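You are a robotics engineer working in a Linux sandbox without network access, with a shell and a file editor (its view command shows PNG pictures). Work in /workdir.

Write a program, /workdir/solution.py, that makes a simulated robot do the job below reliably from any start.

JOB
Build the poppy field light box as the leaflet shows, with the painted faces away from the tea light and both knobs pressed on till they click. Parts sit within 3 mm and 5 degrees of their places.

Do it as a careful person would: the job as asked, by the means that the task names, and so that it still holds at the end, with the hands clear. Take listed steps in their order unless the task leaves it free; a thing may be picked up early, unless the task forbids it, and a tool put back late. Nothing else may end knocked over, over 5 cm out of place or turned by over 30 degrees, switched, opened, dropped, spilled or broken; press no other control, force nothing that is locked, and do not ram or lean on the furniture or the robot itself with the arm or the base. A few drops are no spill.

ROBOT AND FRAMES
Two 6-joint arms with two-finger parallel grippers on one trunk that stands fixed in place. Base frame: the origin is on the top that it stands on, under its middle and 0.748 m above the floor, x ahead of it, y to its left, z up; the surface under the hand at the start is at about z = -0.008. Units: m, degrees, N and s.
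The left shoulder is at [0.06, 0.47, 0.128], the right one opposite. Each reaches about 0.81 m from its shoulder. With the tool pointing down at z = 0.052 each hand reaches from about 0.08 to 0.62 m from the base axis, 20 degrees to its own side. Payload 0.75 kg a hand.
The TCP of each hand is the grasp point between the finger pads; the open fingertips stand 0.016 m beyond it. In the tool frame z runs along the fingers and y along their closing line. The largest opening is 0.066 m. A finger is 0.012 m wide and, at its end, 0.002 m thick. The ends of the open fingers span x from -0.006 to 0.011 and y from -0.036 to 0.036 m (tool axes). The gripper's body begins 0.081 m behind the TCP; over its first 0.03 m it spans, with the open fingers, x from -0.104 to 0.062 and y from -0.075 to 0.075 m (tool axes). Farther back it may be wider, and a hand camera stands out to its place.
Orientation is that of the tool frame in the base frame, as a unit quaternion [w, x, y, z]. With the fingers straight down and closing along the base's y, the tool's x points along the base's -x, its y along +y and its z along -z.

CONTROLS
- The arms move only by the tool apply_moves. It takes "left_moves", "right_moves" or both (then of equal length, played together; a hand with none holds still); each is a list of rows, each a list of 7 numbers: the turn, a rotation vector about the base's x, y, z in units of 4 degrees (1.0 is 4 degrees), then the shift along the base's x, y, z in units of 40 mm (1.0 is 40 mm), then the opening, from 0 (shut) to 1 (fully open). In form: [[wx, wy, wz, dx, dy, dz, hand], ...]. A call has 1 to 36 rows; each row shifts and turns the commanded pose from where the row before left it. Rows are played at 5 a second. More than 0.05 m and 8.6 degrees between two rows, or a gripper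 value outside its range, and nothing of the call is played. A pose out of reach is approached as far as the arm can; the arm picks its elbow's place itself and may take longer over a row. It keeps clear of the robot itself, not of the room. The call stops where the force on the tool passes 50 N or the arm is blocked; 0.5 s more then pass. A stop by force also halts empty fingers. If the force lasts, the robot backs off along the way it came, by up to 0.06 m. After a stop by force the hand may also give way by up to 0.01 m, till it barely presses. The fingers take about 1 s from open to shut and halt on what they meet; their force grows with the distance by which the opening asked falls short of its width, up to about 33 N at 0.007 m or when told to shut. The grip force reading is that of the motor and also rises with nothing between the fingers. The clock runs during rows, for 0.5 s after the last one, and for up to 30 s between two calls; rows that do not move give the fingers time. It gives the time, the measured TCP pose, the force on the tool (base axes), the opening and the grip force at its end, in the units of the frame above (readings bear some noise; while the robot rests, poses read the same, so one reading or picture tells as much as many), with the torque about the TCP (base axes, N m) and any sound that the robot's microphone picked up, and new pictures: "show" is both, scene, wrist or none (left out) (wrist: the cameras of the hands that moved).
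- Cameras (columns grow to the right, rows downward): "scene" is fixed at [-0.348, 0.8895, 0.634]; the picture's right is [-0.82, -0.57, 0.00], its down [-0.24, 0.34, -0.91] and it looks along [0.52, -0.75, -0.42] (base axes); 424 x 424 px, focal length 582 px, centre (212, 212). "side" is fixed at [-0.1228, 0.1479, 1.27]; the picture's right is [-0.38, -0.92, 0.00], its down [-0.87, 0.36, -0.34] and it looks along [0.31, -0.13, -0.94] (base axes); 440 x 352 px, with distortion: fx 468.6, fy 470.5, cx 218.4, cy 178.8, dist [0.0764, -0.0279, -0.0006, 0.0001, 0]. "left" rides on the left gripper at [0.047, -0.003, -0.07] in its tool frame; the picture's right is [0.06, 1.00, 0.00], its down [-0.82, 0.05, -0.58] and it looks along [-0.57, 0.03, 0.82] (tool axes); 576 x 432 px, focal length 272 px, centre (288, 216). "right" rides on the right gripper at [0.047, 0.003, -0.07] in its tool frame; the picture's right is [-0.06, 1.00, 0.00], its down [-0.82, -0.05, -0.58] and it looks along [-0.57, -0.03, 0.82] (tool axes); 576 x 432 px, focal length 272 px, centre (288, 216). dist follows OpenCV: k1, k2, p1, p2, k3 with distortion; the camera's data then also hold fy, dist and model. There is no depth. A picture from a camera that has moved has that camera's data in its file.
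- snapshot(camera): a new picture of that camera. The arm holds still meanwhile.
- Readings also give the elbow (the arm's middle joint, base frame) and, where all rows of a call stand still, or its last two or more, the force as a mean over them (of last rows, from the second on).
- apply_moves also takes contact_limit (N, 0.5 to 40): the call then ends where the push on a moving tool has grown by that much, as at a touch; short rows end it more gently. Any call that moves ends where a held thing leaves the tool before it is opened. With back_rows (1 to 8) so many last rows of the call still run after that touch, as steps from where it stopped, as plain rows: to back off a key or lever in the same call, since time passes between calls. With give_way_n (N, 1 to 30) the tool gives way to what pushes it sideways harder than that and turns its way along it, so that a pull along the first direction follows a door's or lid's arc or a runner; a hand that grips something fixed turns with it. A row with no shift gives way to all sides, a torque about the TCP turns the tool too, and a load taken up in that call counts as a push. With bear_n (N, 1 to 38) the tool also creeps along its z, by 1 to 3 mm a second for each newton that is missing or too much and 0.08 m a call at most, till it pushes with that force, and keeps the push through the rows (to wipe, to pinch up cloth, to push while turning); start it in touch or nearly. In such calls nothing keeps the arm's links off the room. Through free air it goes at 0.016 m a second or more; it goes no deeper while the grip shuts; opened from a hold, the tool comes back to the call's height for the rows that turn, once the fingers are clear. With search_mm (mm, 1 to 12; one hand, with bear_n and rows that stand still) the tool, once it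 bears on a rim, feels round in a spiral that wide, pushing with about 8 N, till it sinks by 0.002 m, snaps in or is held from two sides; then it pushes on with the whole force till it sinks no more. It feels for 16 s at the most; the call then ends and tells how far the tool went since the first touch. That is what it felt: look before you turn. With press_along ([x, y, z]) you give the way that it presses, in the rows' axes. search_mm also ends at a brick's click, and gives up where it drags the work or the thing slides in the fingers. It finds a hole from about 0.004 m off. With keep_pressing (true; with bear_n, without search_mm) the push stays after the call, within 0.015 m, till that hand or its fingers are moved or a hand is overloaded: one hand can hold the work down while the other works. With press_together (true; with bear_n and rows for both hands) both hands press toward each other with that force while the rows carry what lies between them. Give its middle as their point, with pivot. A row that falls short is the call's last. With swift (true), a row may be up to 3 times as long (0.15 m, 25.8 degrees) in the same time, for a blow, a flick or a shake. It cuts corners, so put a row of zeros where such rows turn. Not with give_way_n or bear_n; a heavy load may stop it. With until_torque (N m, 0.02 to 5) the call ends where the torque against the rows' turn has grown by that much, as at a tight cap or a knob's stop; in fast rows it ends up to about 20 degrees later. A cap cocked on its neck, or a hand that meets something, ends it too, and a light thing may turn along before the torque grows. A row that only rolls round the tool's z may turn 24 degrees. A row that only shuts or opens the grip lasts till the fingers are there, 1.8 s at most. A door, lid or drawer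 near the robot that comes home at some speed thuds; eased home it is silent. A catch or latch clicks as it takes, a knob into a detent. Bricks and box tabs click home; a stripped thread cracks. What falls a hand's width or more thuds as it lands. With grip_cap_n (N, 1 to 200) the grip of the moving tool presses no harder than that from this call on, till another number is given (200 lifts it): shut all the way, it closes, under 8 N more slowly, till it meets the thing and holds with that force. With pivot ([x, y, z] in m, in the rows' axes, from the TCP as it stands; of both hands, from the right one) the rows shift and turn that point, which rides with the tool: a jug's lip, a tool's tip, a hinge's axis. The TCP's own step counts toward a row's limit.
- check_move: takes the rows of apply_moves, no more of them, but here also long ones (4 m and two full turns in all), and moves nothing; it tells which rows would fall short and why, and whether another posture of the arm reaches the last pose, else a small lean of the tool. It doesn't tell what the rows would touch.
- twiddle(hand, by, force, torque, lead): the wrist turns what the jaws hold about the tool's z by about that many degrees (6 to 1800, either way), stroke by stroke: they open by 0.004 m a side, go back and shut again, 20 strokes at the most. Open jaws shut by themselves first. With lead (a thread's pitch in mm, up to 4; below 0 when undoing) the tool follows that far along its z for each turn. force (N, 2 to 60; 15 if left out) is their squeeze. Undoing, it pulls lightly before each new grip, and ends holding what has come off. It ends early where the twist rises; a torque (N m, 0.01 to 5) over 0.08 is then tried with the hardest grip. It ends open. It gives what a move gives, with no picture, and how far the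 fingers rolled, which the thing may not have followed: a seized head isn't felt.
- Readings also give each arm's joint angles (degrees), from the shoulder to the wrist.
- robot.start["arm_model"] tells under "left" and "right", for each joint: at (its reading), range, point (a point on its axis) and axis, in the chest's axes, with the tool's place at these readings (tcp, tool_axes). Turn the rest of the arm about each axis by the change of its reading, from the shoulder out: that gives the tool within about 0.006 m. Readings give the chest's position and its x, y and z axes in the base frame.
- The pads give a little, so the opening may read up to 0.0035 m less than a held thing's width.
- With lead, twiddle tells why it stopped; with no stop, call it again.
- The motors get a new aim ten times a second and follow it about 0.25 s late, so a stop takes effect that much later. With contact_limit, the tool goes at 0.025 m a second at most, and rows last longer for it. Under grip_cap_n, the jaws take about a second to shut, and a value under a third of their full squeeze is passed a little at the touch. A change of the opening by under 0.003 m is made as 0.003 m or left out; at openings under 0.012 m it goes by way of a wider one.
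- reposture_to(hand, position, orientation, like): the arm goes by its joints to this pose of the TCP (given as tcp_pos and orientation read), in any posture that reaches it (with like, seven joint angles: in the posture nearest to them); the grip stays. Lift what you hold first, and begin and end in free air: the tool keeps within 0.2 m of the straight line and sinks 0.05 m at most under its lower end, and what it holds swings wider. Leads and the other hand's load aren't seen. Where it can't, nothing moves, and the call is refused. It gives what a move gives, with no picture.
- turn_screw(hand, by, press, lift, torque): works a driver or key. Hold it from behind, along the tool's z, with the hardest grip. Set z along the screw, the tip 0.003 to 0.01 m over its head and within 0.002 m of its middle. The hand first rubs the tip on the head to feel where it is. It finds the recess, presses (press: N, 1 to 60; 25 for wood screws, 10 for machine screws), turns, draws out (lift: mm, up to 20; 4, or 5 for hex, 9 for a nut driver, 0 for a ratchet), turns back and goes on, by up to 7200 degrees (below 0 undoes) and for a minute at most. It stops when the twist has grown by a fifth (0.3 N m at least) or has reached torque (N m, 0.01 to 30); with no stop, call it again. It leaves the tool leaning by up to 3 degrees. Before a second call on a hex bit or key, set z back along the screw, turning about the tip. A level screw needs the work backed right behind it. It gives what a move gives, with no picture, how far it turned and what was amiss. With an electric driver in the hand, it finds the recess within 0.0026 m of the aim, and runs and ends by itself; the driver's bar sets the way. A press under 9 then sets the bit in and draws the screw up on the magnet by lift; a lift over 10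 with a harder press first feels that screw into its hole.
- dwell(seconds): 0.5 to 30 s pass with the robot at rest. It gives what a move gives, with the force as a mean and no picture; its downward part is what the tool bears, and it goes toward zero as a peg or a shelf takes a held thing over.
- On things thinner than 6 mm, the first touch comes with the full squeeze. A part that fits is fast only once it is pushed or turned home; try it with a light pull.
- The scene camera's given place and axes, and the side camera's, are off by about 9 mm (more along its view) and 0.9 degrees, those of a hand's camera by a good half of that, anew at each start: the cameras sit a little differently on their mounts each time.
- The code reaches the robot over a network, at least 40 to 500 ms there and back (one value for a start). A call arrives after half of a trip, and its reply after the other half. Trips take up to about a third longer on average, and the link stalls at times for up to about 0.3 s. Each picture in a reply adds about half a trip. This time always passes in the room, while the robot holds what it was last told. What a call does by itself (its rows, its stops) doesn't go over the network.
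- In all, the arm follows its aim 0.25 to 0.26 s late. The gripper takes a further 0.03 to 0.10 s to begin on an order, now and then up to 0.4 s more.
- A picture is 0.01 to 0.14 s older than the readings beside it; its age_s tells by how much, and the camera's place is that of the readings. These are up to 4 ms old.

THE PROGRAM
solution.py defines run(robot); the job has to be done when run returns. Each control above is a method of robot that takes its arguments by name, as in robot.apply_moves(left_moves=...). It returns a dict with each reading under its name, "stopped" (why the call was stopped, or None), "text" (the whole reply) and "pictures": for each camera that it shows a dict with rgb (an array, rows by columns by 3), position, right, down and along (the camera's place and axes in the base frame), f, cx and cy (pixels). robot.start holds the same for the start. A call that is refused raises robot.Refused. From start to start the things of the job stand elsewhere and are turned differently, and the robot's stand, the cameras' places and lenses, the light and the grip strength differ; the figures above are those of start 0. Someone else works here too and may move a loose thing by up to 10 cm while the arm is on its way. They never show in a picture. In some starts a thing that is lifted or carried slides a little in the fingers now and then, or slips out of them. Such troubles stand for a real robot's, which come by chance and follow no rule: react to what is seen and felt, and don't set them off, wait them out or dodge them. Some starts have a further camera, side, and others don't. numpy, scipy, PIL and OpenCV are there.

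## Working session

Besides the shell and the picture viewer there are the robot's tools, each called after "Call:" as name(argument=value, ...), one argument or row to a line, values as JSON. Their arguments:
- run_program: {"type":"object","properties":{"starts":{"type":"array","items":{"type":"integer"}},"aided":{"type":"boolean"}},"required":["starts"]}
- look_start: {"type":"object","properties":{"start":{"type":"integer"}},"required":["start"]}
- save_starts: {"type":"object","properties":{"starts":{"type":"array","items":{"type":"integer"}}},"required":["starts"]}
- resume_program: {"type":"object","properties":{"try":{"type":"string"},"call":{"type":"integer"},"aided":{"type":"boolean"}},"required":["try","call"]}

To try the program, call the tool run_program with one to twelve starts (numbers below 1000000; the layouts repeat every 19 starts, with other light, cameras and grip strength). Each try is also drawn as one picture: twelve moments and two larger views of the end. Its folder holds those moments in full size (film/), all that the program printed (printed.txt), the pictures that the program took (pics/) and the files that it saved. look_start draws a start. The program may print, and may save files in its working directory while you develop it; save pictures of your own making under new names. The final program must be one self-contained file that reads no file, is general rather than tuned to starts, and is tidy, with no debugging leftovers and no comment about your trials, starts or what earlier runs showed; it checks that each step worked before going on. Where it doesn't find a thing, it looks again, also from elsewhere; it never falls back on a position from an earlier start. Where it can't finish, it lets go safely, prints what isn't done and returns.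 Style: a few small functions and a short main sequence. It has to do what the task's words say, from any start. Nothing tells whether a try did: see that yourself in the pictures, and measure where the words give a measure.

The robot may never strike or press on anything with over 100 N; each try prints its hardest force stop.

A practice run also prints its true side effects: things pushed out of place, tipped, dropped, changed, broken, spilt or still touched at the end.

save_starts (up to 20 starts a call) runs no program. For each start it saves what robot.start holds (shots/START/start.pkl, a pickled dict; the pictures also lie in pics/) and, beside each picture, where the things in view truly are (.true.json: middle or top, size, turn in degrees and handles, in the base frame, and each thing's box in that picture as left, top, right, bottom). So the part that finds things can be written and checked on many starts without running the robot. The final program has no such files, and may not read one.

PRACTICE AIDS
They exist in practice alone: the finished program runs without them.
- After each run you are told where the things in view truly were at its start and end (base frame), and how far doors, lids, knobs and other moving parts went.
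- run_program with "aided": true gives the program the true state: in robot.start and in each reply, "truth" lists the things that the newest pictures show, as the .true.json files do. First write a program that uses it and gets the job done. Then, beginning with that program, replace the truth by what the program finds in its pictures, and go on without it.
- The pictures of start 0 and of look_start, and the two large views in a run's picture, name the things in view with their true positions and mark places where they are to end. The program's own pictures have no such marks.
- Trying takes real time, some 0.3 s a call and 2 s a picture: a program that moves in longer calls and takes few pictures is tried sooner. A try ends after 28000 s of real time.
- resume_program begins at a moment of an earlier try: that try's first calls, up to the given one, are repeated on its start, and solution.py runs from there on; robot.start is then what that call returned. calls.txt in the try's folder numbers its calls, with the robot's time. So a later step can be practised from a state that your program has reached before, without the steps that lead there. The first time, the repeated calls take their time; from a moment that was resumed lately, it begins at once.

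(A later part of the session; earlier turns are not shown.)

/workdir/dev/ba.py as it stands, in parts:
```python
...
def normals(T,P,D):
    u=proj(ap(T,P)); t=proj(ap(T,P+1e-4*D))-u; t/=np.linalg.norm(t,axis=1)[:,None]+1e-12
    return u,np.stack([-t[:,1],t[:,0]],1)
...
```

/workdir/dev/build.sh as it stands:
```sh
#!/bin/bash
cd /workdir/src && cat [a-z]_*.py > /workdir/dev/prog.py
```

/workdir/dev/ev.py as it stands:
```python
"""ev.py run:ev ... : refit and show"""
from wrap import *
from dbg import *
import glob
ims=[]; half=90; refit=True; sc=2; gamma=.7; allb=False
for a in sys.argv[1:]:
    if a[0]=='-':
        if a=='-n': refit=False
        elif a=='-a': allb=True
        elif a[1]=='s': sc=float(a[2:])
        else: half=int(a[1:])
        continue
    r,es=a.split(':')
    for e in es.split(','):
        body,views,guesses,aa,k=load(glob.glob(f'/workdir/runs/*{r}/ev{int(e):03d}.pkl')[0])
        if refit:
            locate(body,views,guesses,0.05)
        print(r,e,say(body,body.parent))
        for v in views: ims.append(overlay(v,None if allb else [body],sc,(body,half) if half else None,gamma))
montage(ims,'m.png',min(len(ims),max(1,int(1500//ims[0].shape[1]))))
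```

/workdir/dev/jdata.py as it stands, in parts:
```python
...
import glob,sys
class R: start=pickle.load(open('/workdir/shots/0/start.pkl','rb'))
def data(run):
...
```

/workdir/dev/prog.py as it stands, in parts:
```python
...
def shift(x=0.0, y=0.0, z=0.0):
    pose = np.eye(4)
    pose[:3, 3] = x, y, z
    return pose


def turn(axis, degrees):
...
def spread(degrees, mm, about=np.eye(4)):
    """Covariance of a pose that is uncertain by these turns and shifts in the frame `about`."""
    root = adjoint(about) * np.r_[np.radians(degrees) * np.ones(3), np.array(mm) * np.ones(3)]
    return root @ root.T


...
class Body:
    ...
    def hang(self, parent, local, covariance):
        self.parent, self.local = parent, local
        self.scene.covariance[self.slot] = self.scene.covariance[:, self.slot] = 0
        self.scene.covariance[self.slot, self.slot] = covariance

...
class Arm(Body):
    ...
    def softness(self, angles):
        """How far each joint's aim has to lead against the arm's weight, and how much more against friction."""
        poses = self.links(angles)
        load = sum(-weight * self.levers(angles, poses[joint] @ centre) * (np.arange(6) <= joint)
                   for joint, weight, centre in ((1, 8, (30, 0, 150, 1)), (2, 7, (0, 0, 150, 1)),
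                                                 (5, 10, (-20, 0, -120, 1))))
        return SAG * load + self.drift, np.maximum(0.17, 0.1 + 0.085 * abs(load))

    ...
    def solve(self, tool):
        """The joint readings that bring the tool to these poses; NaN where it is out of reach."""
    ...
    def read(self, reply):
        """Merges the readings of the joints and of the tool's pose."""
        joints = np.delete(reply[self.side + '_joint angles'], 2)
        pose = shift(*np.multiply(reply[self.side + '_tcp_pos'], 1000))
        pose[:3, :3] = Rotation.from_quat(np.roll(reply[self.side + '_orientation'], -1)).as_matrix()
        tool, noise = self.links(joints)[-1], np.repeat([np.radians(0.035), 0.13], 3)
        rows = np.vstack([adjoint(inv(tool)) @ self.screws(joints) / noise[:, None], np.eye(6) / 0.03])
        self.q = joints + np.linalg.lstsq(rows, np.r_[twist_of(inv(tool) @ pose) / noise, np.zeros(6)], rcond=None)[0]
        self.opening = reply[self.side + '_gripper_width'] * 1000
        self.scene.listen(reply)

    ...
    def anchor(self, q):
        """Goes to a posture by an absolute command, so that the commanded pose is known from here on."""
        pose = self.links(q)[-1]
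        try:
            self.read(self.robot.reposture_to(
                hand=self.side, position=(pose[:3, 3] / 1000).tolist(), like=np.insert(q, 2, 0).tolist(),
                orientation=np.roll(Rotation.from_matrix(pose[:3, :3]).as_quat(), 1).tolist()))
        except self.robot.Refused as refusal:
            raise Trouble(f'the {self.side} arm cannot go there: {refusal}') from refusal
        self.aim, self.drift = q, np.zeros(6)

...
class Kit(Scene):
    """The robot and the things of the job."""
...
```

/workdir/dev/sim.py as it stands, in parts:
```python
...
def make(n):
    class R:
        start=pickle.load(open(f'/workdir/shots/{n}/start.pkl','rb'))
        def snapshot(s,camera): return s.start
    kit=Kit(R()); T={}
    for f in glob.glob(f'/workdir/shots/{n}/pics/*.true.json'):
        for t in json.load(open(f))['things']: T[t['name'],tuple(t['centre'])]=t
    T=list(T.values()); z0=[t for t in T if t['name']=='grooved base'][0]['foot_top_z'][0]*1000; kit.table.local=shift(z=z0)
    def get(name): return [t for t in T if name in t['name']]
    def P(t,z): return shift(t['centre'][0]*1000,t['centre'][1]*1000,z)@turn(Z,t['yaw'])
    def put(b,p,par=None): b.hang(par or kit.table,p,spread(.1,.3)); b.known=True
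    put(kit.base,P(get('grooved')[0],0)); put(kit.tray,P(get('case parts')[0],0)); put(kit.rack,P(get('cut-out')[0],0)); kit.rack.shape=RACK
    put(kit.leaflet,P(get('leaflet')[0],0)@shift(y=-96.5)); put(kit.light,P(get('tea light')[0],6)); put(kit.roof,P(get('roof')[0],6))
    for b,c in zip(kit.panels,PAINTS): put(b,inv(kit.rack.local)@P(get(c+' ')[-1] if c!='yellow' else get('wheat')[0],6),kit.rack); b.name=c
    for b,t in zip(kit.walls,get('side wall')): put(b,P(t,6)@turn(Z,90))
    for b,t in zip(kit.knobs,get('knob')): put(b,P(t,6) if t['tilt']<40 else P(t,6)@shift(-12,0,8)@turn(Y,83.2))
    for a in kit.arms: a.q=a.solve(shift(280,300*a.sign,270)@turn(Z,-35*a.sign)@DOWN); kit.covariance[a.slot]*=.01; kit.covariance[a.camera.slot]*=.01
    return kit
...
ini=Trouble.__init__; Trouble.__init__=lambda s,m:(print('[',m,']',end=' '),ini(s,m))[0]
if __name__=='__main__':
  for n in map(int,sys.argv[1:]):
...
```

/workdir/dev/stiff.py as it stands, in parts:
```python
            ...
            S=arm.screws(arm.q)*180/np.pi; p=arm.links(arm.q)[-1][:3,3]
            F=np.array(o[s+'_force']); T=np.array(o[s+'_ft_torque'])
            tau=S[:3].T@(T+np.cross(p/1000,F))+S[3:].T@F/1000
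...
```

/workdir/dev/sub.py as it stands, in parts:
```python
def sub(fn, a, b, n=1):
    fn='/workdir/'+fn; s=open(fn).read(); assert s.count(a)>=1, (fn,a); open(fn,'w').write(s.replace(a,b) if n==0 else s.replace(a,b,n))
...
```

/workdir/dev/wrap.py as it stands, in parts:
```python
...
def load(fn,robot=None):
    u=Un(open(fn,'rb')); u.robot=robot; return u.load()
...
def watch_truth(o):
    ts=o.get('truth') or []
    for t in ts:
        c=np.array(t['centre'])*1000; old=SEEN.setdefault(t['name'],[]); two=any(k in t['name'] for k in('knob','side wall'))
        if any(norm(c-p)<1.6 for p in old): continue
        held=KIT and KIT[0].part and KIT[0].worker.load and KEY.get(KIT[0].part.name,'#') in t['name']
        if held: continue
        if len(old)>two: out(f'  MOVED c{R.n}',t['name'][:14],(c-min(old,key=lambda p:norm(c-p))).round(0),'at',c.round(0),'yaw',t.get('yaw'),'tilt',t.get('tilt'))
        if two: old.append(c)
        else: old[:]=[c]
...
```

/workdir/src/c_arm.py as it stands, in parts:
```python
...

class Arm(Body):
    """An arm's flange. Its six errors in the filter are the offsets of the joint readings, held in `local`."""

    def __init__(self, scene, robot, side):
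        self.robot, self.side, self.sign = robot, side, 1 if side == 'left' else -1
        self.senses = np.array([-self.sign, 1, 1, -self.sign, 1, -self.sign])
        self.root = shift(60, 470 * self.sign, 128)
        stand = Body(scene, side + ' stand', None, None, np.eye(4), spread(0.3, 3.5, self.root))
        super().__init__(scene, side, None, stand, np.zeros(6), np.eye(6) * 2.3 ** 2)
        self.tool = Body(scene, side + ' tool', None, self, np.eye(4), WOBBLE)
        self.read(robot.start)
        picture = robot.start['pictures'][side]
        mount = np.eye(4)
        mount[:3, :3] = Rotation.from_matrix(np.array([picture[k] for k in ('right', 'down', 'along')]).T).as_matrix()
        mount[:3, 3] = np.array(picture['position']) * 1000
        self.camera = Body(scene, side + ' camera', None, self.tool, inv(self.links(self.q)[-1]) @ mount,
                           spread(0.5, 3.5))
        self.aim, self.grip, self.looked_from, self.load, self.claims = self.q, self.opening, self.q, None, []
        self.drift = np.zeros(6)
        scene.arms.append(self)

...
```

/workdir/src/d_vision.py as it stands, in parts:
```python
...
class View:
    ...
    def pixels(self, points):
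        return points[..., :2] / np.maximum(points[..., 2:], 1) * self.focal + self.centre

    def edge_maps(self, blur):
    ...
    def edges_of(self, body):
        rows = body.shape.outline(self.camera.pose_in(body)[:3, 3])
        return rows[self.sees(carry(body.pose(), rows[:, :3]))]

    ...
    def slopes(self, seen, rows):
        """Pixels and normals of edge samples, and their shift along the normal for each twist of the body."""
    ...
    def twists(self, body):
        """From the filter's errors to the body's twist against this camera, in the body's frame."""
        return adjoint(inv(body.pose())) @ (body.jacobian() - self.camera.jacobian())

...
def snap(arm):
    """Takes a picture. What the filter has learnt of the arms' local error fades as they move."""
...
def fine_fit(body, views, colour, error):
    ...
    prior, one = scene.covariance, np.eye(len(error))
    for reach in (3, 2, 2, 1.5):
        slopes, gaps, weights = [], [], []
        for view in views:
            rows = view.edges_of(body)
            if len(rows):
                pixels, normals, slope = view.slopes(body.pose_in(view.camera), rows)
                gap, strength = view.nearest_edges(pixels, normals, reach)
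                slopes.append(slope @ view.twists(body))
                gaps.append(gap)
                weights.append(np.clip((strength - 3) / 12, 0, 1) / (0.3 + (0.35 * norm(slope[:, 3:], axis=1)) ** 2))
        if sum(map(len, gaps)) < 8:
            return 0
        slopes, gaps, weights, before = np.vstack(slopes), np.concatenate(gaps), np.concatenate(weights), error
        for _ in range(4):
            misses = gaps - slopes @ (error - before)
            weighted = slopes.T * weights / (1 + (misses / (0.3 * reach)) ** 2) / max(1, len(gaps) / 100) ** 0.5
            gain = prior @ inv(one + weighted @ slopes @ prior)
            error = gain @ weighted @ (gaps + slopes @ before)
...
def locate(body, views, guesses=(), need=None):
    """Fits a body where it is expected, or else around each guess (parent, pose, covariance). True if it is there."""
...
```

```bash
cd /workdir/dev && export OMP_NUM_THREADS=1 && python ev.py -0 -s1.3 -a 018_start3:8,29,20,10; python - <<'EOF'
import pickle,numpy as np
np.set_printoptions(precision=3,suppress=True,linewidth=200)
for n in (0,3):
    s=pickle.load(open(f'/workdir/shots/{n}/start.pkl','rb'))
    for c in ('right','side'): print(n,c,{k:(np.round(v,3).tolist() if not isinstance(v,str) else v) for k,v in s['pictures'][c].items() if k!='rgb'})
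    print(s['chest position'],s['chest axes'])
EOF
```

```text
018_start3 8 parts board [ 280.3 -246.     0. ] yaw -88.1 tilt 0.0 match 0.62
018_start3 29 base [190.5  -5.6  -0. ] yaw 168.9 tilt 0.0 match 0.52
018_start3 20 parts board [ 287.  -251.9   -0. ] yaw -89.0 tilt 0.0 match 0.65
018_start3 10 base [183.8  -6.    0. ] yaw 169.4 tilt 0.0 match 0.72
0 right {'position': [0.276, -0.138, 0.324], 'right': [0.056, 0.998, -0.013], 'down': [0.823, -0.038, 0.567], 'along': [0.565, -0.042, -0.824], 'f': 272.0, 'cx': 288.0, 'cy': 216.0, 'age_s': 0.096}
0 side {'position': [-0.123, 0.148, 1.27], 'right': [-0.384, -0.923, 0.0], 'down': [-0.87, 0.362, -0.336], 'along': [0.31, -0.129, -0.942], 'f': 468.6, 'cx': 218.4, 'cy': 178.8, 'fy': 470.5, 'dist': [0.076, -0.028, -0.001, 0.0, 0.0], 'model': 'radial', 'age_s': 0.081}
[0.0001, 0.0001, 0.128] [[1.0, -0.0005, 0.0], [0.0005, 1.0, 0.0], [0.0, 0.0, 1.0]]
3 right {'position': [0.307, -0.218, 0.316], 'right': [0.055, 0.998, -0.01], 'down': [0.822, -0.04, 0.568], 'along': [0.567, -0.039, -0.823], 'f': 272.0, 'cx': 288.0, 'cy': 216.0, 'age_s': 0.018}
3 side {'position': [-0.091, 0.013, 0.965], 'right': [-0.188, -0.982, 0.0], 'down': [-0.905, 0.173, -0.389], 'along': [0.382, -0.073, -0.921], 'f': 468.6, 'cx': 218.4, 'cy': 178.8, 'fy': 470.5, 'dist': [0.076, -0.028, -0.001, 0.0, 0.0], 'model': 'radial', 'age_s': 0.076}
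[0.0, -0.0001, 0.1278] [[1.0, 0.0005, 0.0], [-0.0005, 1.0, 0.0], [0.0, 0.0, 1.0]]
```

View /workdir/dev/m.png

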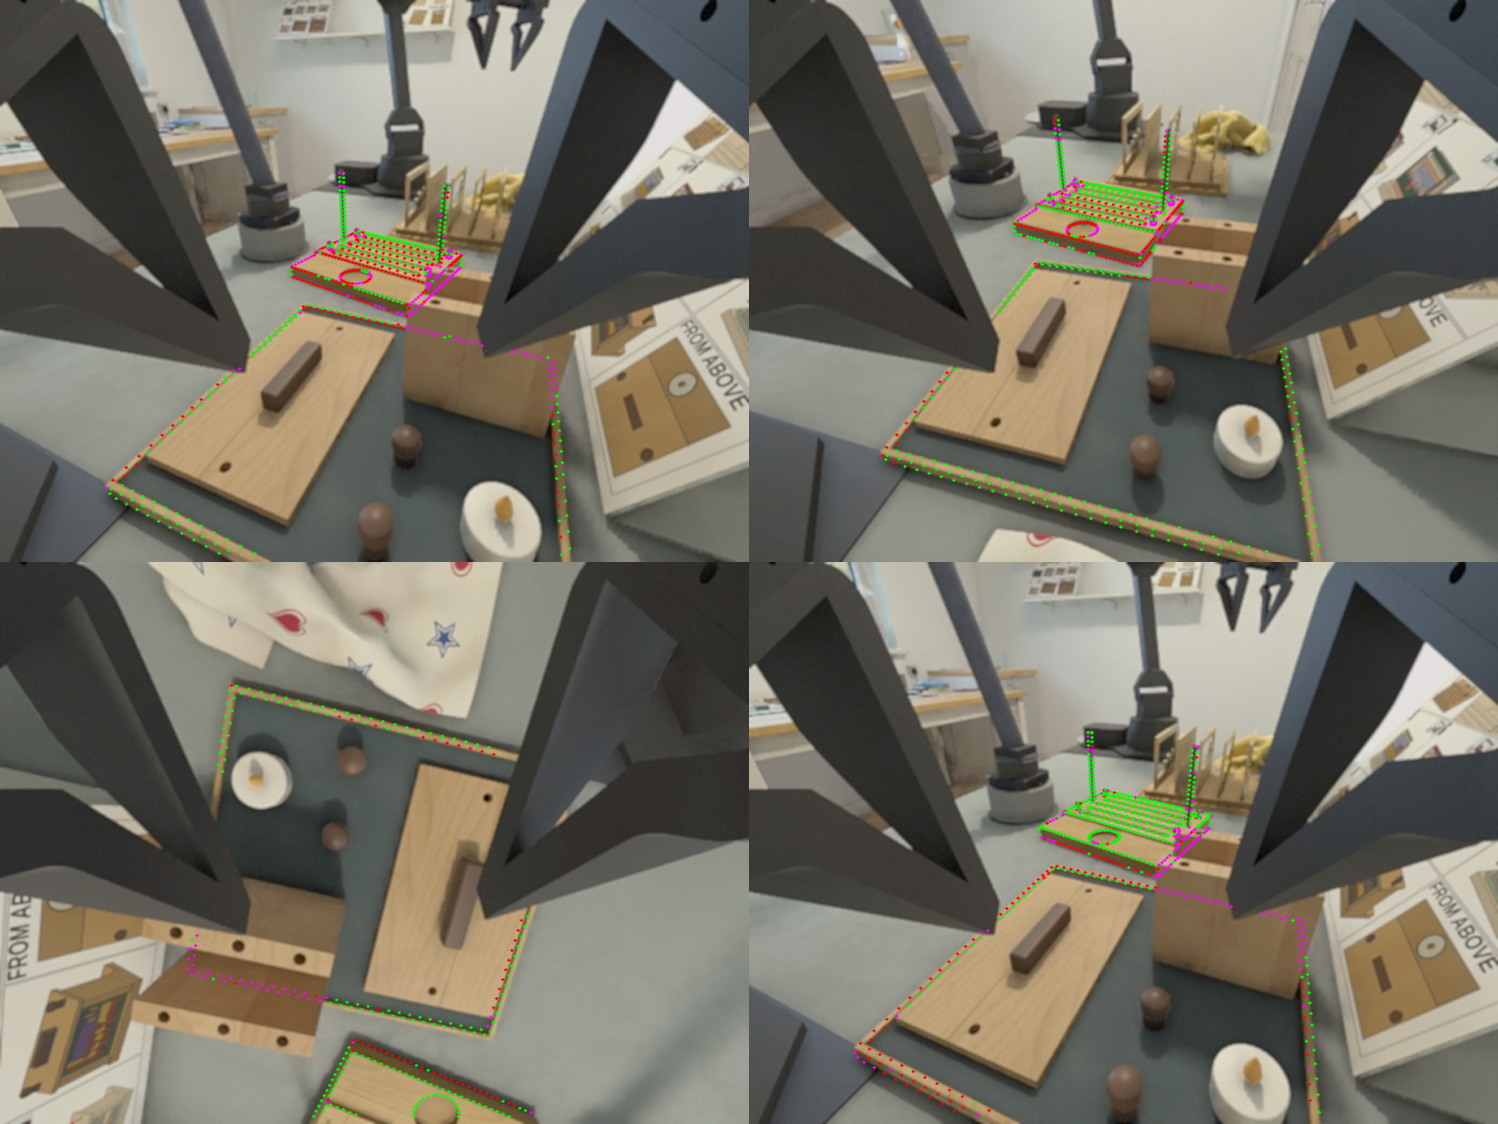

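```bash
cd /workdir && cp -r src src_v3 && cd dev && python - <<'EOF'
from sub import *
sub('src/c_arm.py',"        self.aim, self.grip, self.looked_from,","        self.lens = Lens(scene, side + ' lens', None, None, np.zeros(6), np.diag(np.square(LENS)))\n        self.aim, self.grip, self.looked_from,")
sub('src/c_arm.py',"class Arm(Body):",'''LENS = [0.015, 0.002, 0.01, 0.01, 0.02, 0.005]


class Lens(Body):
    """How a camera departs from its data: scale, aspect, the centre's two shifts and two radial terms."""

    def correct(self, error):
        self.local = self.local + error

    @staticmethod
    def terms(rays):
        square, one = (rays ** 2).sum(-1, keepdims=True), np.ones_like(rays)
        return np.stack([rays, rays * (1, -1), one * (1, 0), one * (0, 1), rays * square, rays * square ** 2], -1)


class Arm(Body):''')
sub('src/d_vision.py',"        return points[..., :2] / np.maximum(points[..., 2:], 1) * self.focal + self.centre\n","""        scale, aspect, *centre, k1, k2 = self.arm.lens.local
        rays = points[..., :2] / np.maximum(points[..., 2:], 1)
        square = np.minimum((rays ** 2).sum(-1, keepdims=True), 2)
        return (rays * (1 + scale + np.array([aspect, -aspect]) + k1 * square + k2 * square ** 2) + centre) * self.focal + self.centre
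""")
sub('src/d_vision.py',"                slopes.append(slope @ view.twists(body))\n","""                slopes.append(slope @ view.twists(body))
                slopes[-1][:, view.arm.lens.slot] = (normals[..., None] * Lens.terms((pixels - view.centre) / view.focal)).sum(1) * view.focal
""")
EOF
./build.sh; cat > replay.py <<'EOF'
"""replay.py run_start nviews lens : refit the recorded survey views"""
from wrap import *
from dbg import *
import glob,json
def views_of(run,n):
    out=[]; last=[]
    for f in sorted(glob.glob(f'/workdir/runs/{run}/ev*.pkl')):
        body,views,*_=load(f)
        if body.scene.part: break
        for v in views:
            h=v.rgb[::16,::16].tobytes()
            if h not in last: last.append(h); out.append((v.arm.side,[(a.q,a.opening) for a in body.scene.arms],v.rgb.astype(np.uint8)))
        if len(out)>=n: break
    return out
def fresh(run):
    calls=pickle.load(open(f'/workdir/runs/{run}/calls.pkl','rb'))
    class R:
        start=pickle.load(open('/workdir/shots/0/start.pkl','rb'))
        def snapshot(s,camera): return {'text':'','pictures':{camera:dict(rgb=s.rgb,f=272,cx=288,cy=216)}}
    r=R(); kit=Kit(r); T={}
    for c in calls[:45]:
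        for t in c[3].get('truth') or []:
            if not any(t['name']==k[0] and norm(np.subtract(k[1],t['centre']))<.02 for k in T): T[t['name'],tuple(t['centre'])]=t
    T=list(T.values()); get=lambda name:[t for t in T if name in t['name']]; P=lambda t,z:shift(t['centre'][0]*1000,t['centre'][1]*1000,z)@turn(Z,t['yaw'])
    def put(b,p): b.hang(kit.table,p,spread((0,0,2),(10,10,0))); b.known=True
    put(kit.base,P(get('grooved')[0],0)); put(kit.tray,P(get('case parts')[0],0)); put(kit.rack,P(get('cut-out')[0],0)); put(kit.roof,P(get('roof')[0],6)); put(kit.light,P(get('tea l')[0],6))
    for b,t in zip(kit.walls,get('side wall')): put(b,P(t,6)@turn(Z,90))
    put(kit.leaflet,P(get('leaflet')[0],0)@shift(y=-96.5))
    return r,kit
if __name__=='__main__':
  for run in sys.argv[2:]:
    V=views_of(run,int(sys.argv[1]))
    for lens in ([0]*6,[.015,.002,.01,.01,.02,.005]):
        prog.LENS=lens; r,kit=fresh(run); M={}
        for side,qs,r.rgb in V:
            for a,(a.q,a.opening) in zip(kit.arms,qs): pass
            v=snap(getattr(kit,side))
            for b in (kit.base,kit.tray,kit.rack,kit.roof,*kit.walls):
                if len(v.edges_of(b))>b.shape.enough*.8: locate(b,[v],need=.5); M.setdefault(b.name,[]).append((b.match,b.surprise))
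        print(run,len(V),{k[:5]:np.mean(m,0).round(2).tolist() for k,m in M.items()})
    np.set_printoptions(precision=4)
    for a in kit.arms: print('   ',a.lens.local,np.sqrt(np.diag(kit.covariance))[a.lens.slot])
EOF
export OMP_NUM_THREADS=1; (python replay.py 30 018_start3 018_start0 018_start1 > o1.txt 2>&1 & python replay.py 30 018_start2 018_start4 018_start5 > o2.txt 2>&1; wait; cat o1.txt o2.txt)
```

```text
/workdir/dev/replay.py:42: RuntimeWarning: invalid value encountered in sqrt
  for a in kit.arms: print('   ',a.lens.local,np.sqrt(np.diag(kit.covariance))[a.lens.slot])
018_start3 30 {'base': [0.84, 1.0], 'parts': [0.93, 1.26], 'panel': [0.76, 1.02], 'side ': [0.85, 0.52], 'roof': [0.8, 1.44]}
018_start3 30 {'base': [0.84, 1.14], 'parts': [0.92, 1.97], 'panel': [0.76, 1.37], 'side ': [0.85, 0.71], 'roof': [0.8, 1.64]}
    [ 0.0007  0.0001 -0.0019 -0.0011  0.0013 -0.0018] [0.0024 0.0006 0.002  0.0022 0.0039 0.003 ]
    [-0.0014  0.0003 -0.0007 -0.     -0.0005  0.0006] [0.0006 0.0001 0.0004 0.0005 0.001  0.0007]
018_start0 14 {'base': [0.96, 1.48], 'parts': [0.97, 1.46], 'panel': [0.93, 1.58], 'roof': [0.92, 0.48], 'side ': [0.94, 0.37]}
018_start0 14 {'base': [0.96, 1.58], 'parts': [0.97, 1.06], 'panel': [0.93, 1.41], 'roof': [0.92, 0.63], 'side ': [0.94, 0.53]}
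    [ 0.0018  0.0002 -0.0013  0.0031 -0.0031  0.0017] [0.0014 0.0004 0.0008 0.0016 0.0025 0.0015]
    [ 0.0015  0.0002 -0.0007 -0.0001  0.0021 -0.0012] [0.0009 0.0002 0.0006 0.0008 0.0017 0.0012]
018_start1 17 {'base': [0.87, 2.89], 'parts': [0.81, 3.39], 'panel': [0.7, 6.34], 'side ': [0.8, 2.94], 'roof': [0.76, 3.21]}
018_start1 17 {'base': [0.88, 2.96], 'parts': [0.82, 2.78], 'panel': [0.81, 3.27], 'side ': [0.8, 3.0], 'roof': [0.76, 3.03]}
    [-0.0014  0.0001 -0.0011 -0.0011  0.0012 -0.0013] [0.0014 0.0003 0.001  0.0011 0.0023 0.002 ]
    [ 0.0023 -0.0003  0.0005  0.0004  0.001   0.0008] [0.0011 0.0002 0.0006 0.0008 0.0016 0.0012]
/workdir/dev/replay.py:42: RuntimeWarning: invalid value encountered in sqrt
  for a in kit.arms: print('   ',a.lens.local,np.sqrt(np.diag(kit.covariance))[a.lens.slot])
018_start2 24 {'base': [0.93, 1.04], 'parts': [0.96, 0.59], 'panel': [0.92, 1.56], 'roof': [0.91, 0.86], 'side ': [0.95, 0.23]}
018_start2 24 {'base': [0.93, 1.29], 'parts': [0.96, 0.74], 'panel': [0.92, 1.7], 'roof': [0.91, 0.89], 'side ': [0.95, 0.29]}
    [ 0.0012  0.0001 -0.0007  0.0004 -0.0007  0.0007] [0.0011 0.0002 0.0006 0.0011 0.0017 0.0012]
    [ 0.0012  0.0001  0.0003  0.0008  0.0006 -0.0005] [0.0007 0.0001 0.0004 0.0006 0.0012 0.0009]
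018_start4 15 {'base': [0.94, 1.92], 'parts': [0.95, 1.3], 'panel': [0.91, 3.01], 'roof': [0.91, 0.7], 'side ': [0.95, 0.46]}
018_start4 15 {'base': [0.94, 2.07], 'parts': [0.95, 1.3], 'panel': [0.91, 2.78], 'roof': [0.91, 0.69], 'side ': [0.95, 0.58]}
    [ 0.0002 -0.     -0.0006  0.0006  0.0013 -0.0008] [0.0012 0.0004 0.0012 0.0012 0.0022 0.0016]
    [ 0.002   0.0001 -0.0001  0.0007 -0.0014  0.0016] [0.001  0.0002 0.0005 0.0008 0.0015 0.001 ]
018_start5 24 {'base': [0.94, 1.63], 'parts': [0.94, 0.97], 'panel': [0.92, 1.38], 'roof': [0.92, 0.63], 'side ': [0.94, 0.31]}
018_start5 24 {'base': [0.94, 1.76], 'parts': [0.95, 1.04], 'panel': [0.91, 1.4], 'roof': [0.92, 0.68], 'side ': [0.94, 0.65]}
    [ 0.0026 -0.0001 -0.0002  0.001  -0.0022  0.0012] [0.0011 0.0003 0.0007 0.001  0.0018 0.0014]
    [0.0006 0.0002 0.0003 0.0006 0.0006 0.    ] [0.0007 0.0001 0.0004 0.0006 0.0013 0.0009]
```

```bash
cd /workdir && cp src_v3/c_arm.py src_v3/d_vision.py src/ && cd dev && ./build.sh && cat > mstat.py <<'EOF'
import sys,re,glob,numpy as np
for d in sorted(glob.glob('/workdir/runs/'+sys.argv[1]+'*')):
    M={}; on=False
    for l in open(d+'/dev.txt'):
        on|=l.startswith('STEP')
        m=re.match(r'\s+ev(\d+) c\d+ \S+\s+(?:ok|BAD)\s+(.*?) \[.*match (\S+) on (\w+).* S(\d+)',l)
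        if m and on: M.setdefault((m[2].split()[-1][:5])+('H' if m[4] in('left','right') else ''),[]).append(float(m[3]))
    print(d.split('start')[1],' '.join(f'{k}:{min(v):.2f}/{np.median(v):.2f}'.replace('0.','.') for k,v in sorted(M.items())))
EOF
python mstat.py 018; awk '/STEP 2 /,/STEP 3 /' ../runs/018_start4/dev.txt | grep -v "base \[.*match" | cut -c1-140 | sed -n 5,62p
```

```text
0 base:.71/.90 board:.94/.97 knob:.65/.87 knobH:.80/.88 light:.94/.95 lightH:.84/.86 panel:.88/.95 panelH:.86/.90 rack:.95/.95 roof:.82/.85 roofH:.81/.86 wall:.88/.98 wallH:.89/.92
1 base:.75/.84 board:.88/.95 knob:.64/.86 knobH:.79/.84 light:.89/.90 lightH:.77/.83 panel:.81/.90 panelH:.69/.81 rack:.92/.96 roof:.86/.86 roofH:.86/.89 wall:.79/.89 wallH:.68/.87
2 base:.79/.91 board:.95/.97 knob:.92/.93 knobH:.76/.87 light:.94/.94 lightH:.76/.88 panel:.92/.94 panelH:.87/.94 rack:.86/.93 roof:.86/.90 roofH:.77/.85 wall:.90/.93 wallH:.86/.93
3 
4 base:.80/.89 board:.94/.95 knob:.73/.89 knobH:.68/.85 light:.91/.92 lightH:.80/.84 panel:.90/.97 panelH:.68/.91 rack:.91/.95 roof:.89/.91 roofH:.88/.89 wall:.92/.94 wallH:.85/.95
5 base:.79/.91 board:.95/.95 knob:.87/.91 knobH:.79/.88 light:.92/.94 lightH:.81/.88 panel:.91/.94 panelH:.65/.91 rack:.92/.93 roof:.85/.91 roofH:.78/.85 wall:.90/.95 wallH:.81/.88
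  ev076 c106 l  ok  purple panel [ 0.1 -0.9  6.5] yaw 0.0 tilt 0.7 match 0.98 on panel rack n [62] S2 0.1s
  settle 0.48 in 1
  settle 0.63 in 0
 squeeze c110 0 -> 2.7 F 33.2
  travel c113 left [ 77.  27.  46.  -2. 103. -89.] err [ 0.1  0.  -0.2 -0.   0.4  0. ]
  travel c114 right [  49.   37.   68.   36.   92. -119.] err [-0.1  0.2 -0.5  0.2  0.2  0.1]
  ev078 c115 r  ok  purple panel [-0.1  0.6 99.9] yaw 180.0 tilt 179.6 match 0.94 on left tool n [88] S0 0.0s
 measure c115 in base [  0.4  -6.3 158.2] in tool [-0.1  0.6 99.9]
  settle 1.67 in 0
 lower c116 z29.7 err [ 1.1 -1.2 -0.1] [-0.1 -0.1 -0.1]
  ev080 c118 r+l  ok  purple panel [-0.7 -0.4 99.6] yaw 180.0 tilt 179.8 match 0.93 on left tool n [77, 42] S2 0.1s
 measure c118 in base [-0.1 -6.5 29.6] in tool [-0.7 -0.4 99.6]
  settle 1.27 in 5
 lower c123 z27.7 err [-1.2 -0.2 -0.6] [-0.  -0.1 -0. ]
 RETRY
  settle 2.02 in 0
 lower c124 z29.7 err [-1.9 -0.5  0.3] [-0.1  0.1 -0.1]
  ev082 c126 r+l  ok  purple panel [-1.1 -0.4 99. ] yaw 180.0 tilt 179.7 match 0.94 on left tool n [78, 41] S4 0.1s
 measure c126 in base [-3.  -5.5 30.8] in tool [-1.1 -0.4 99. ]
  settle 1.94 in 5
 lower c131 z27.7 err [-1.5  1.1  0.3] [-0.1 -0.1  0.2]
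 RETRY
  settle 1.01 in 1
 lower c133 z29.7 err [0.6 0.6 0.4] [ 0.3 -0.2 -0.1]
  ev084 c135 r+l  ok  purple panel [-0.6 -0.4 99.6] yaw 180.0 tilt 179.9 match 0.93 on left tool n [77, 41] S2 0.1s
 measure c135 in base [-1.5 -4.4 29.4] in tool [-0.6 -0.4 99.6]
  settle 0.50 in 1
 lower c136 z27.7 err [0.1 0.4 0.1] [-0.2  0.1 -0.1]
 lower c137 z20.0 err [-1.2  2.2  2.9] [0.3 0.1 0. ]
 lower c138 z20.0 err [-4.3  2.2  1.1] [0.3 0.  0.4]
 lower c139 z14.0 err [2.4 4.4 5.9] [0.9 0.1 0. ]
 lower c140 z8.3 err [ 4.2  7.6 11.8] [ 1.6 -0.3 -0.1]
  ev086 c141 r  ok  purple panel [ 0.7 -0.4 99.7] yaw 179.9 tilt 179.3 match 0.75 on left tool n [75] S1 0.0s
  ev087 c141 r  ok  purple panel [ 1.  -0.4 99.8] yaw 179.9 tilt 179.2 match 0.74 on left tool n [75] S0 0.1s
  ev088 c141 r  ok  purple panel [ 2.3 -3.  99.5] yaw 180.0 tilt 177.8 match 0.77 on left tool n [75] S7 0.1s
 measure c141 in base [ 2.9  2.4 19.8] in tool [ 0.7 -0.4 99.7]
 OFFSET c141 purple panel aside 8.0 above 12.0
 RETRY
  settle 1.17 in 1
 lower c143 z29.7 err [-0.3  0.6 -1.9] [0.1 0.2 0.1]
  ev090 c145 r+l  ok  purple panel [ 1.8 -0.6 98.7] yaw 179.9 tilt 178.6 match 0.90 on left tool n [78, 41] S7 0.1s
 measure c145 in base [-3.  -4.5 28.9] in tool [ 1.8 -0.6 98.7]
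  settle 0.55 in 2
 lower c147 z27.7 err [-0.4  0.3  0.2] [-0.   0.  -0.1]
 lower c148 z20.0 err [-1.4  0.   2.3] [0.1 0.  0.1]
 lower c149 z20.0 err [-4.2  0.2  1.9] [ 0.1 -0.1  0.1]
 lower c150 z14.0 err [0.  3.  6.6] [ 0.7 -0.3 -0.1]
 lower c151 z8.3 err [ 1.   7.1 11.9] [ 1.8 -0.3  0. ]
  ev092 c152 r  ok  purple panel [ 3.6 -0.6 98.9] yaw 179.9 tilt 177.7 match 0.71 on left tool n [75] S3 0.0s
  ev093 c152 r  ok  purple panel [ 7.7 -0.8 96.5] yaw 179.9 tilt 175.1 match 0.69 on left tool n [75] S4 0.0s
  ev094 c152 r  ok  purple panel [ 7.5 -1.8 96.8] yaw 179.9 tilt 174.7 match 0.77 on left tool n [75] S2 0.0s
 measure c152 in base [-0.9  2.  19.8] in tool [ 3.6 -0.6 98.9]
 OFFSET c152 purple panel aside 7.1 above 12.4
 RETRY
  settle 0.67 in 1
 lower c154 z29.7 err [-0.5  0.2  0.6] [ 0.2 -0.1  0.1]
  ev096 c156 r+l  ok  purple panel [ 4.  -0.5 98.5] yaw 179.9 tilt 177.5 match 0.86 on left tool n [78, 41] S1 0.1s
  ev097 c156 r+l  ok  purple panel [ 3.9 -0.8 98.5] yaw 179.8 tilt 177.5 match 0.85 on left tool n [78, 41] S1 0.1s
```

```bash
cd /workdir/dev && cat > jd.py <<'EOF'
from dbg import *
import glob,sys
def data(run):
    calls=pickle.load(open(f'/workdir/runs/{run}/calls.pkl','rb'))
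    class R: start=pickle.load(open('/workdir/shots/0/start.pkl','rb'))
    kit=Kit(R()); D={'left':[],'right':[]}; P={}
    for n,name,kw,o in calls:
        for a in kit.arms:
            if name=='reposture_to' and kw['hand']==a.side:
                P[a]=shift(*np.array(kw['position'])*1000); P[a][:3,:3]=Rotation.from_quat(np.roll(kw['orientation'],-1)).as_matrix(); a.read(o)
            rows=kw.get(a.side+'_moves')
            if rows:
                aims=[a.solve(P[a])]; q0=a.q
                for r in np.array(rows):
                    p=P[a].copy(); p[:3,:3]=Rotation.from_rotvec(r[:3]*4,degrees=True).as_matrix()@p[:3,:3]; p[:3,3]+=r[3:6]*40; P[a]=p; aims.append(a.solve(p))
                a.read(o); D[a.side].append(dict(n=n,aims=np.array(aims),q0=q0,q=a.q,soft=a.softness(a.q),F=o[a.side+'_force'],T=o[a.side+'_ft_torque']))
    return D
if __name__=='__main__':
  for run in sys.argv[1:]:
    for side,d in data(run).items():
        s=''
        for j in range(6):
            e=[];w=[]
            for c in d:
                a=c['aims'][:,j]; k=np.where(abs(a-a[-1])>0.9)[0]
                if len(k) and len(a)>8: w.append(np.sign(a[-1]-a[k[-1]])); e.append(a[-1]-c['q'][j]-c['soft'][0][j]-w[-1]*c['soft'][1][j])
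            e,w=np.array(e),np.array(w); de,dw=np.diff(e),np.diff(w); p=(de@dw)/(dw@dw); s+=f' {p:+.2f}({np.std(de-p*dw)/1.41:.2f},{np.std(e-p*w):.2f})'
        print(run[-6:],side[0],len(e),s.replace('0.','.'))
EOF
python jd.py 018_start{0,1,2,4,5}; python - <<'EOF'
import sys; sys.path.insert(0,'/workdir/dev')
from jd import *
d=data('018_start4')['left']
for c in d:
    if 116<=c['n']<=141: print(c['n'],'aim1',(c['aims'][:,0]-76).round(2)[-7:],'q1 %.2f'%(c['q'][0]-76),' lead',(c['aims'][-1]-c['q']).round(2))
EOF
```

```text
start0 l 34  -.00(.11,.14) +.04(.19,.20) -.15(.31,.34) +.02(.15,.15) +.01(.27,.26) -.02(.25,.25)
start0 r 48  -.02(.11,.16) +.07(.17,.20) +.08(.25,.32) +.04(.23,.26) -.03(.24,.27) +.04(.23,.27)
start1 l 39  +.02(.10,.11) +.06(.17,.19) -.06(.28,.28) +.03(.14,.15) -.06(.20,.24) +.07(.19,.22)
start1 r 56  -.02(.13,.15) +.05(.15,.23) -.09(.24,.31) +.05(.16,.18) -.04(.15,.20) +.06(.24,.26)
start2 l 45  -.01(.13,.14) +.03(.23,.23) -.14(.40,.39) -.01(.14,.15) -.00(.22,.22) -.01(.21,.21)
start2 r 56  -.04(.15,.13) -.01(.15,.19) -.09(.23,.24) +.08(.24,.24) +.01(.18,.20) +.02(.27,.26)
start4 l 45  -.05(.10,.16) +.07(.13,.17) -.03(.22,.24) +.01(.13,.12) +.02(.14,.19) +.06(.16,.28)
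start4 r 47  +.01(.14,.13) -.04(.13,.19) -.14(.20,.27) +.05(.15,.18) -.07(.18,.21) +.04(.18,.20)
start5 l 58  -.03(.10,.12) +.00(.35,.43) -.29(.65,.87) +.06(.22,.25) -.04(.31,.40) +.02(.25,.30)
start5 r 52  -.10(.14,.17) -.02(.21,.20) -.12(.35,.35) +.00(.25,.22) -.02(.27,.26) -.00(.25,.25)
116 aim1 [2.9  3.   3.07 3.12 3.12 3.12 3.12] q1 2.81  lead [ 0.31 -0.12 -0.43 -0.11 -0.07  0.21]
119 aim1 [3.12 2.46 2.46 2.95 3.1  3.1 ] q1 2.75  lead [ 0.35 -0.18 -0.58 -0.36  0.33  0.28]
120 aim1 [3.1  2.47 2.47 2.96 3.11 3.11] q1 2.77  lead [ 0.33  0.12 -1.26 -0.09  0.62  0.16]
121 aim1 [3.11 2.46 2.46 2.95 3.1  3.1 ] q1 2.79  lead [ 0.31 -0.1  -0.64 -0.12  0.31  0.09]
122 aim1 [3.1  2.45 2.45 2.94 3.09 3.09] q1 2.91  lead [ 0.18 -0.25 -0.56 -0.16  0.24  0.09]
123 aim1 [3.09 2.38 2.38 2.87 3.02 3.02] q1 2.55  lead [ 0.46 -0.14 -0.78 -0.25  0.4   0.39]
124 aim1 [3.02 2.74 2.74] q1 2.58  lead [ 0.16 -1.8  -1.57  0.15  0.62  0.08]
127 aim1 [2.74 2.54 2.54 3.03 3.18 3.18] q1 2.91  lead [ 0.27 -0.21 -0.49  0.    0.24  0.44]
128 aim1 [3.18 2.5  2.5  2.99 3.14 3.14] q1 2.93  lead [ 0.22 -0.11 -0.83  0.01  0.33  0.05]
129 aim1 [3.14 2.45 2.45 2.94 3.09 3.09] q1 2.85  lead [ 0.24  0.01 -0.86 -0.05  0.33  0.37]
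130 aim1 [3.09 2.44 2.44 2.93 3.08 3.08] q1 2.96  lead [ 0.12  0.05 -1.02 -0.08  0.57  0.03]
131 aim1 [3.08 2.37 2.37 2.86 3.01 3.01] q1 2.59  lead [ 0.42 -0.28 -0.38 -0.17  0.14  0.26]
132 aim1 [3.01 2.72 2.72] q1 2.59  lead [ 0.14 -1.79 -0.94  0.06  0.13 -0.03]
133 aim1 [2.72 2.49 2.49 2.98 3.13 3.13] q1 2.79  lead [ 0.34  0.05 -0.89 -0.28  0.64  0.41]
136 aim1 [3.13 2.37 2.37 2.86 3.01 3.01] q1 2.79  lead [ 0.22 -0.35 -0.27 -0.06  0.06  0.27]
137 aim1 [3.01 2.89 2.65 2.65 2.65] q1 2.63  lead [ 0.02 -0.94 -0.01  0.29  0.07  0.14]
138 aim1 [2.65 3.13 3.36 3.36] q1 2.59  lead [ 0.78 -0.19 -0.27  0.22  0.38  0.42]
139 aim1 [3.36 2.16 1.45 1.1  1.1 ] q1 1.50  lead [-0.41  0.13  0.1   0.31  0.23 -0.44]
140 aim1 [1.1  1.36 1.19 1.02 0.95 0.95] q1 1.29  lead [-0.34  0.47  0.67 -0.13 -0.01 -0.13]
```

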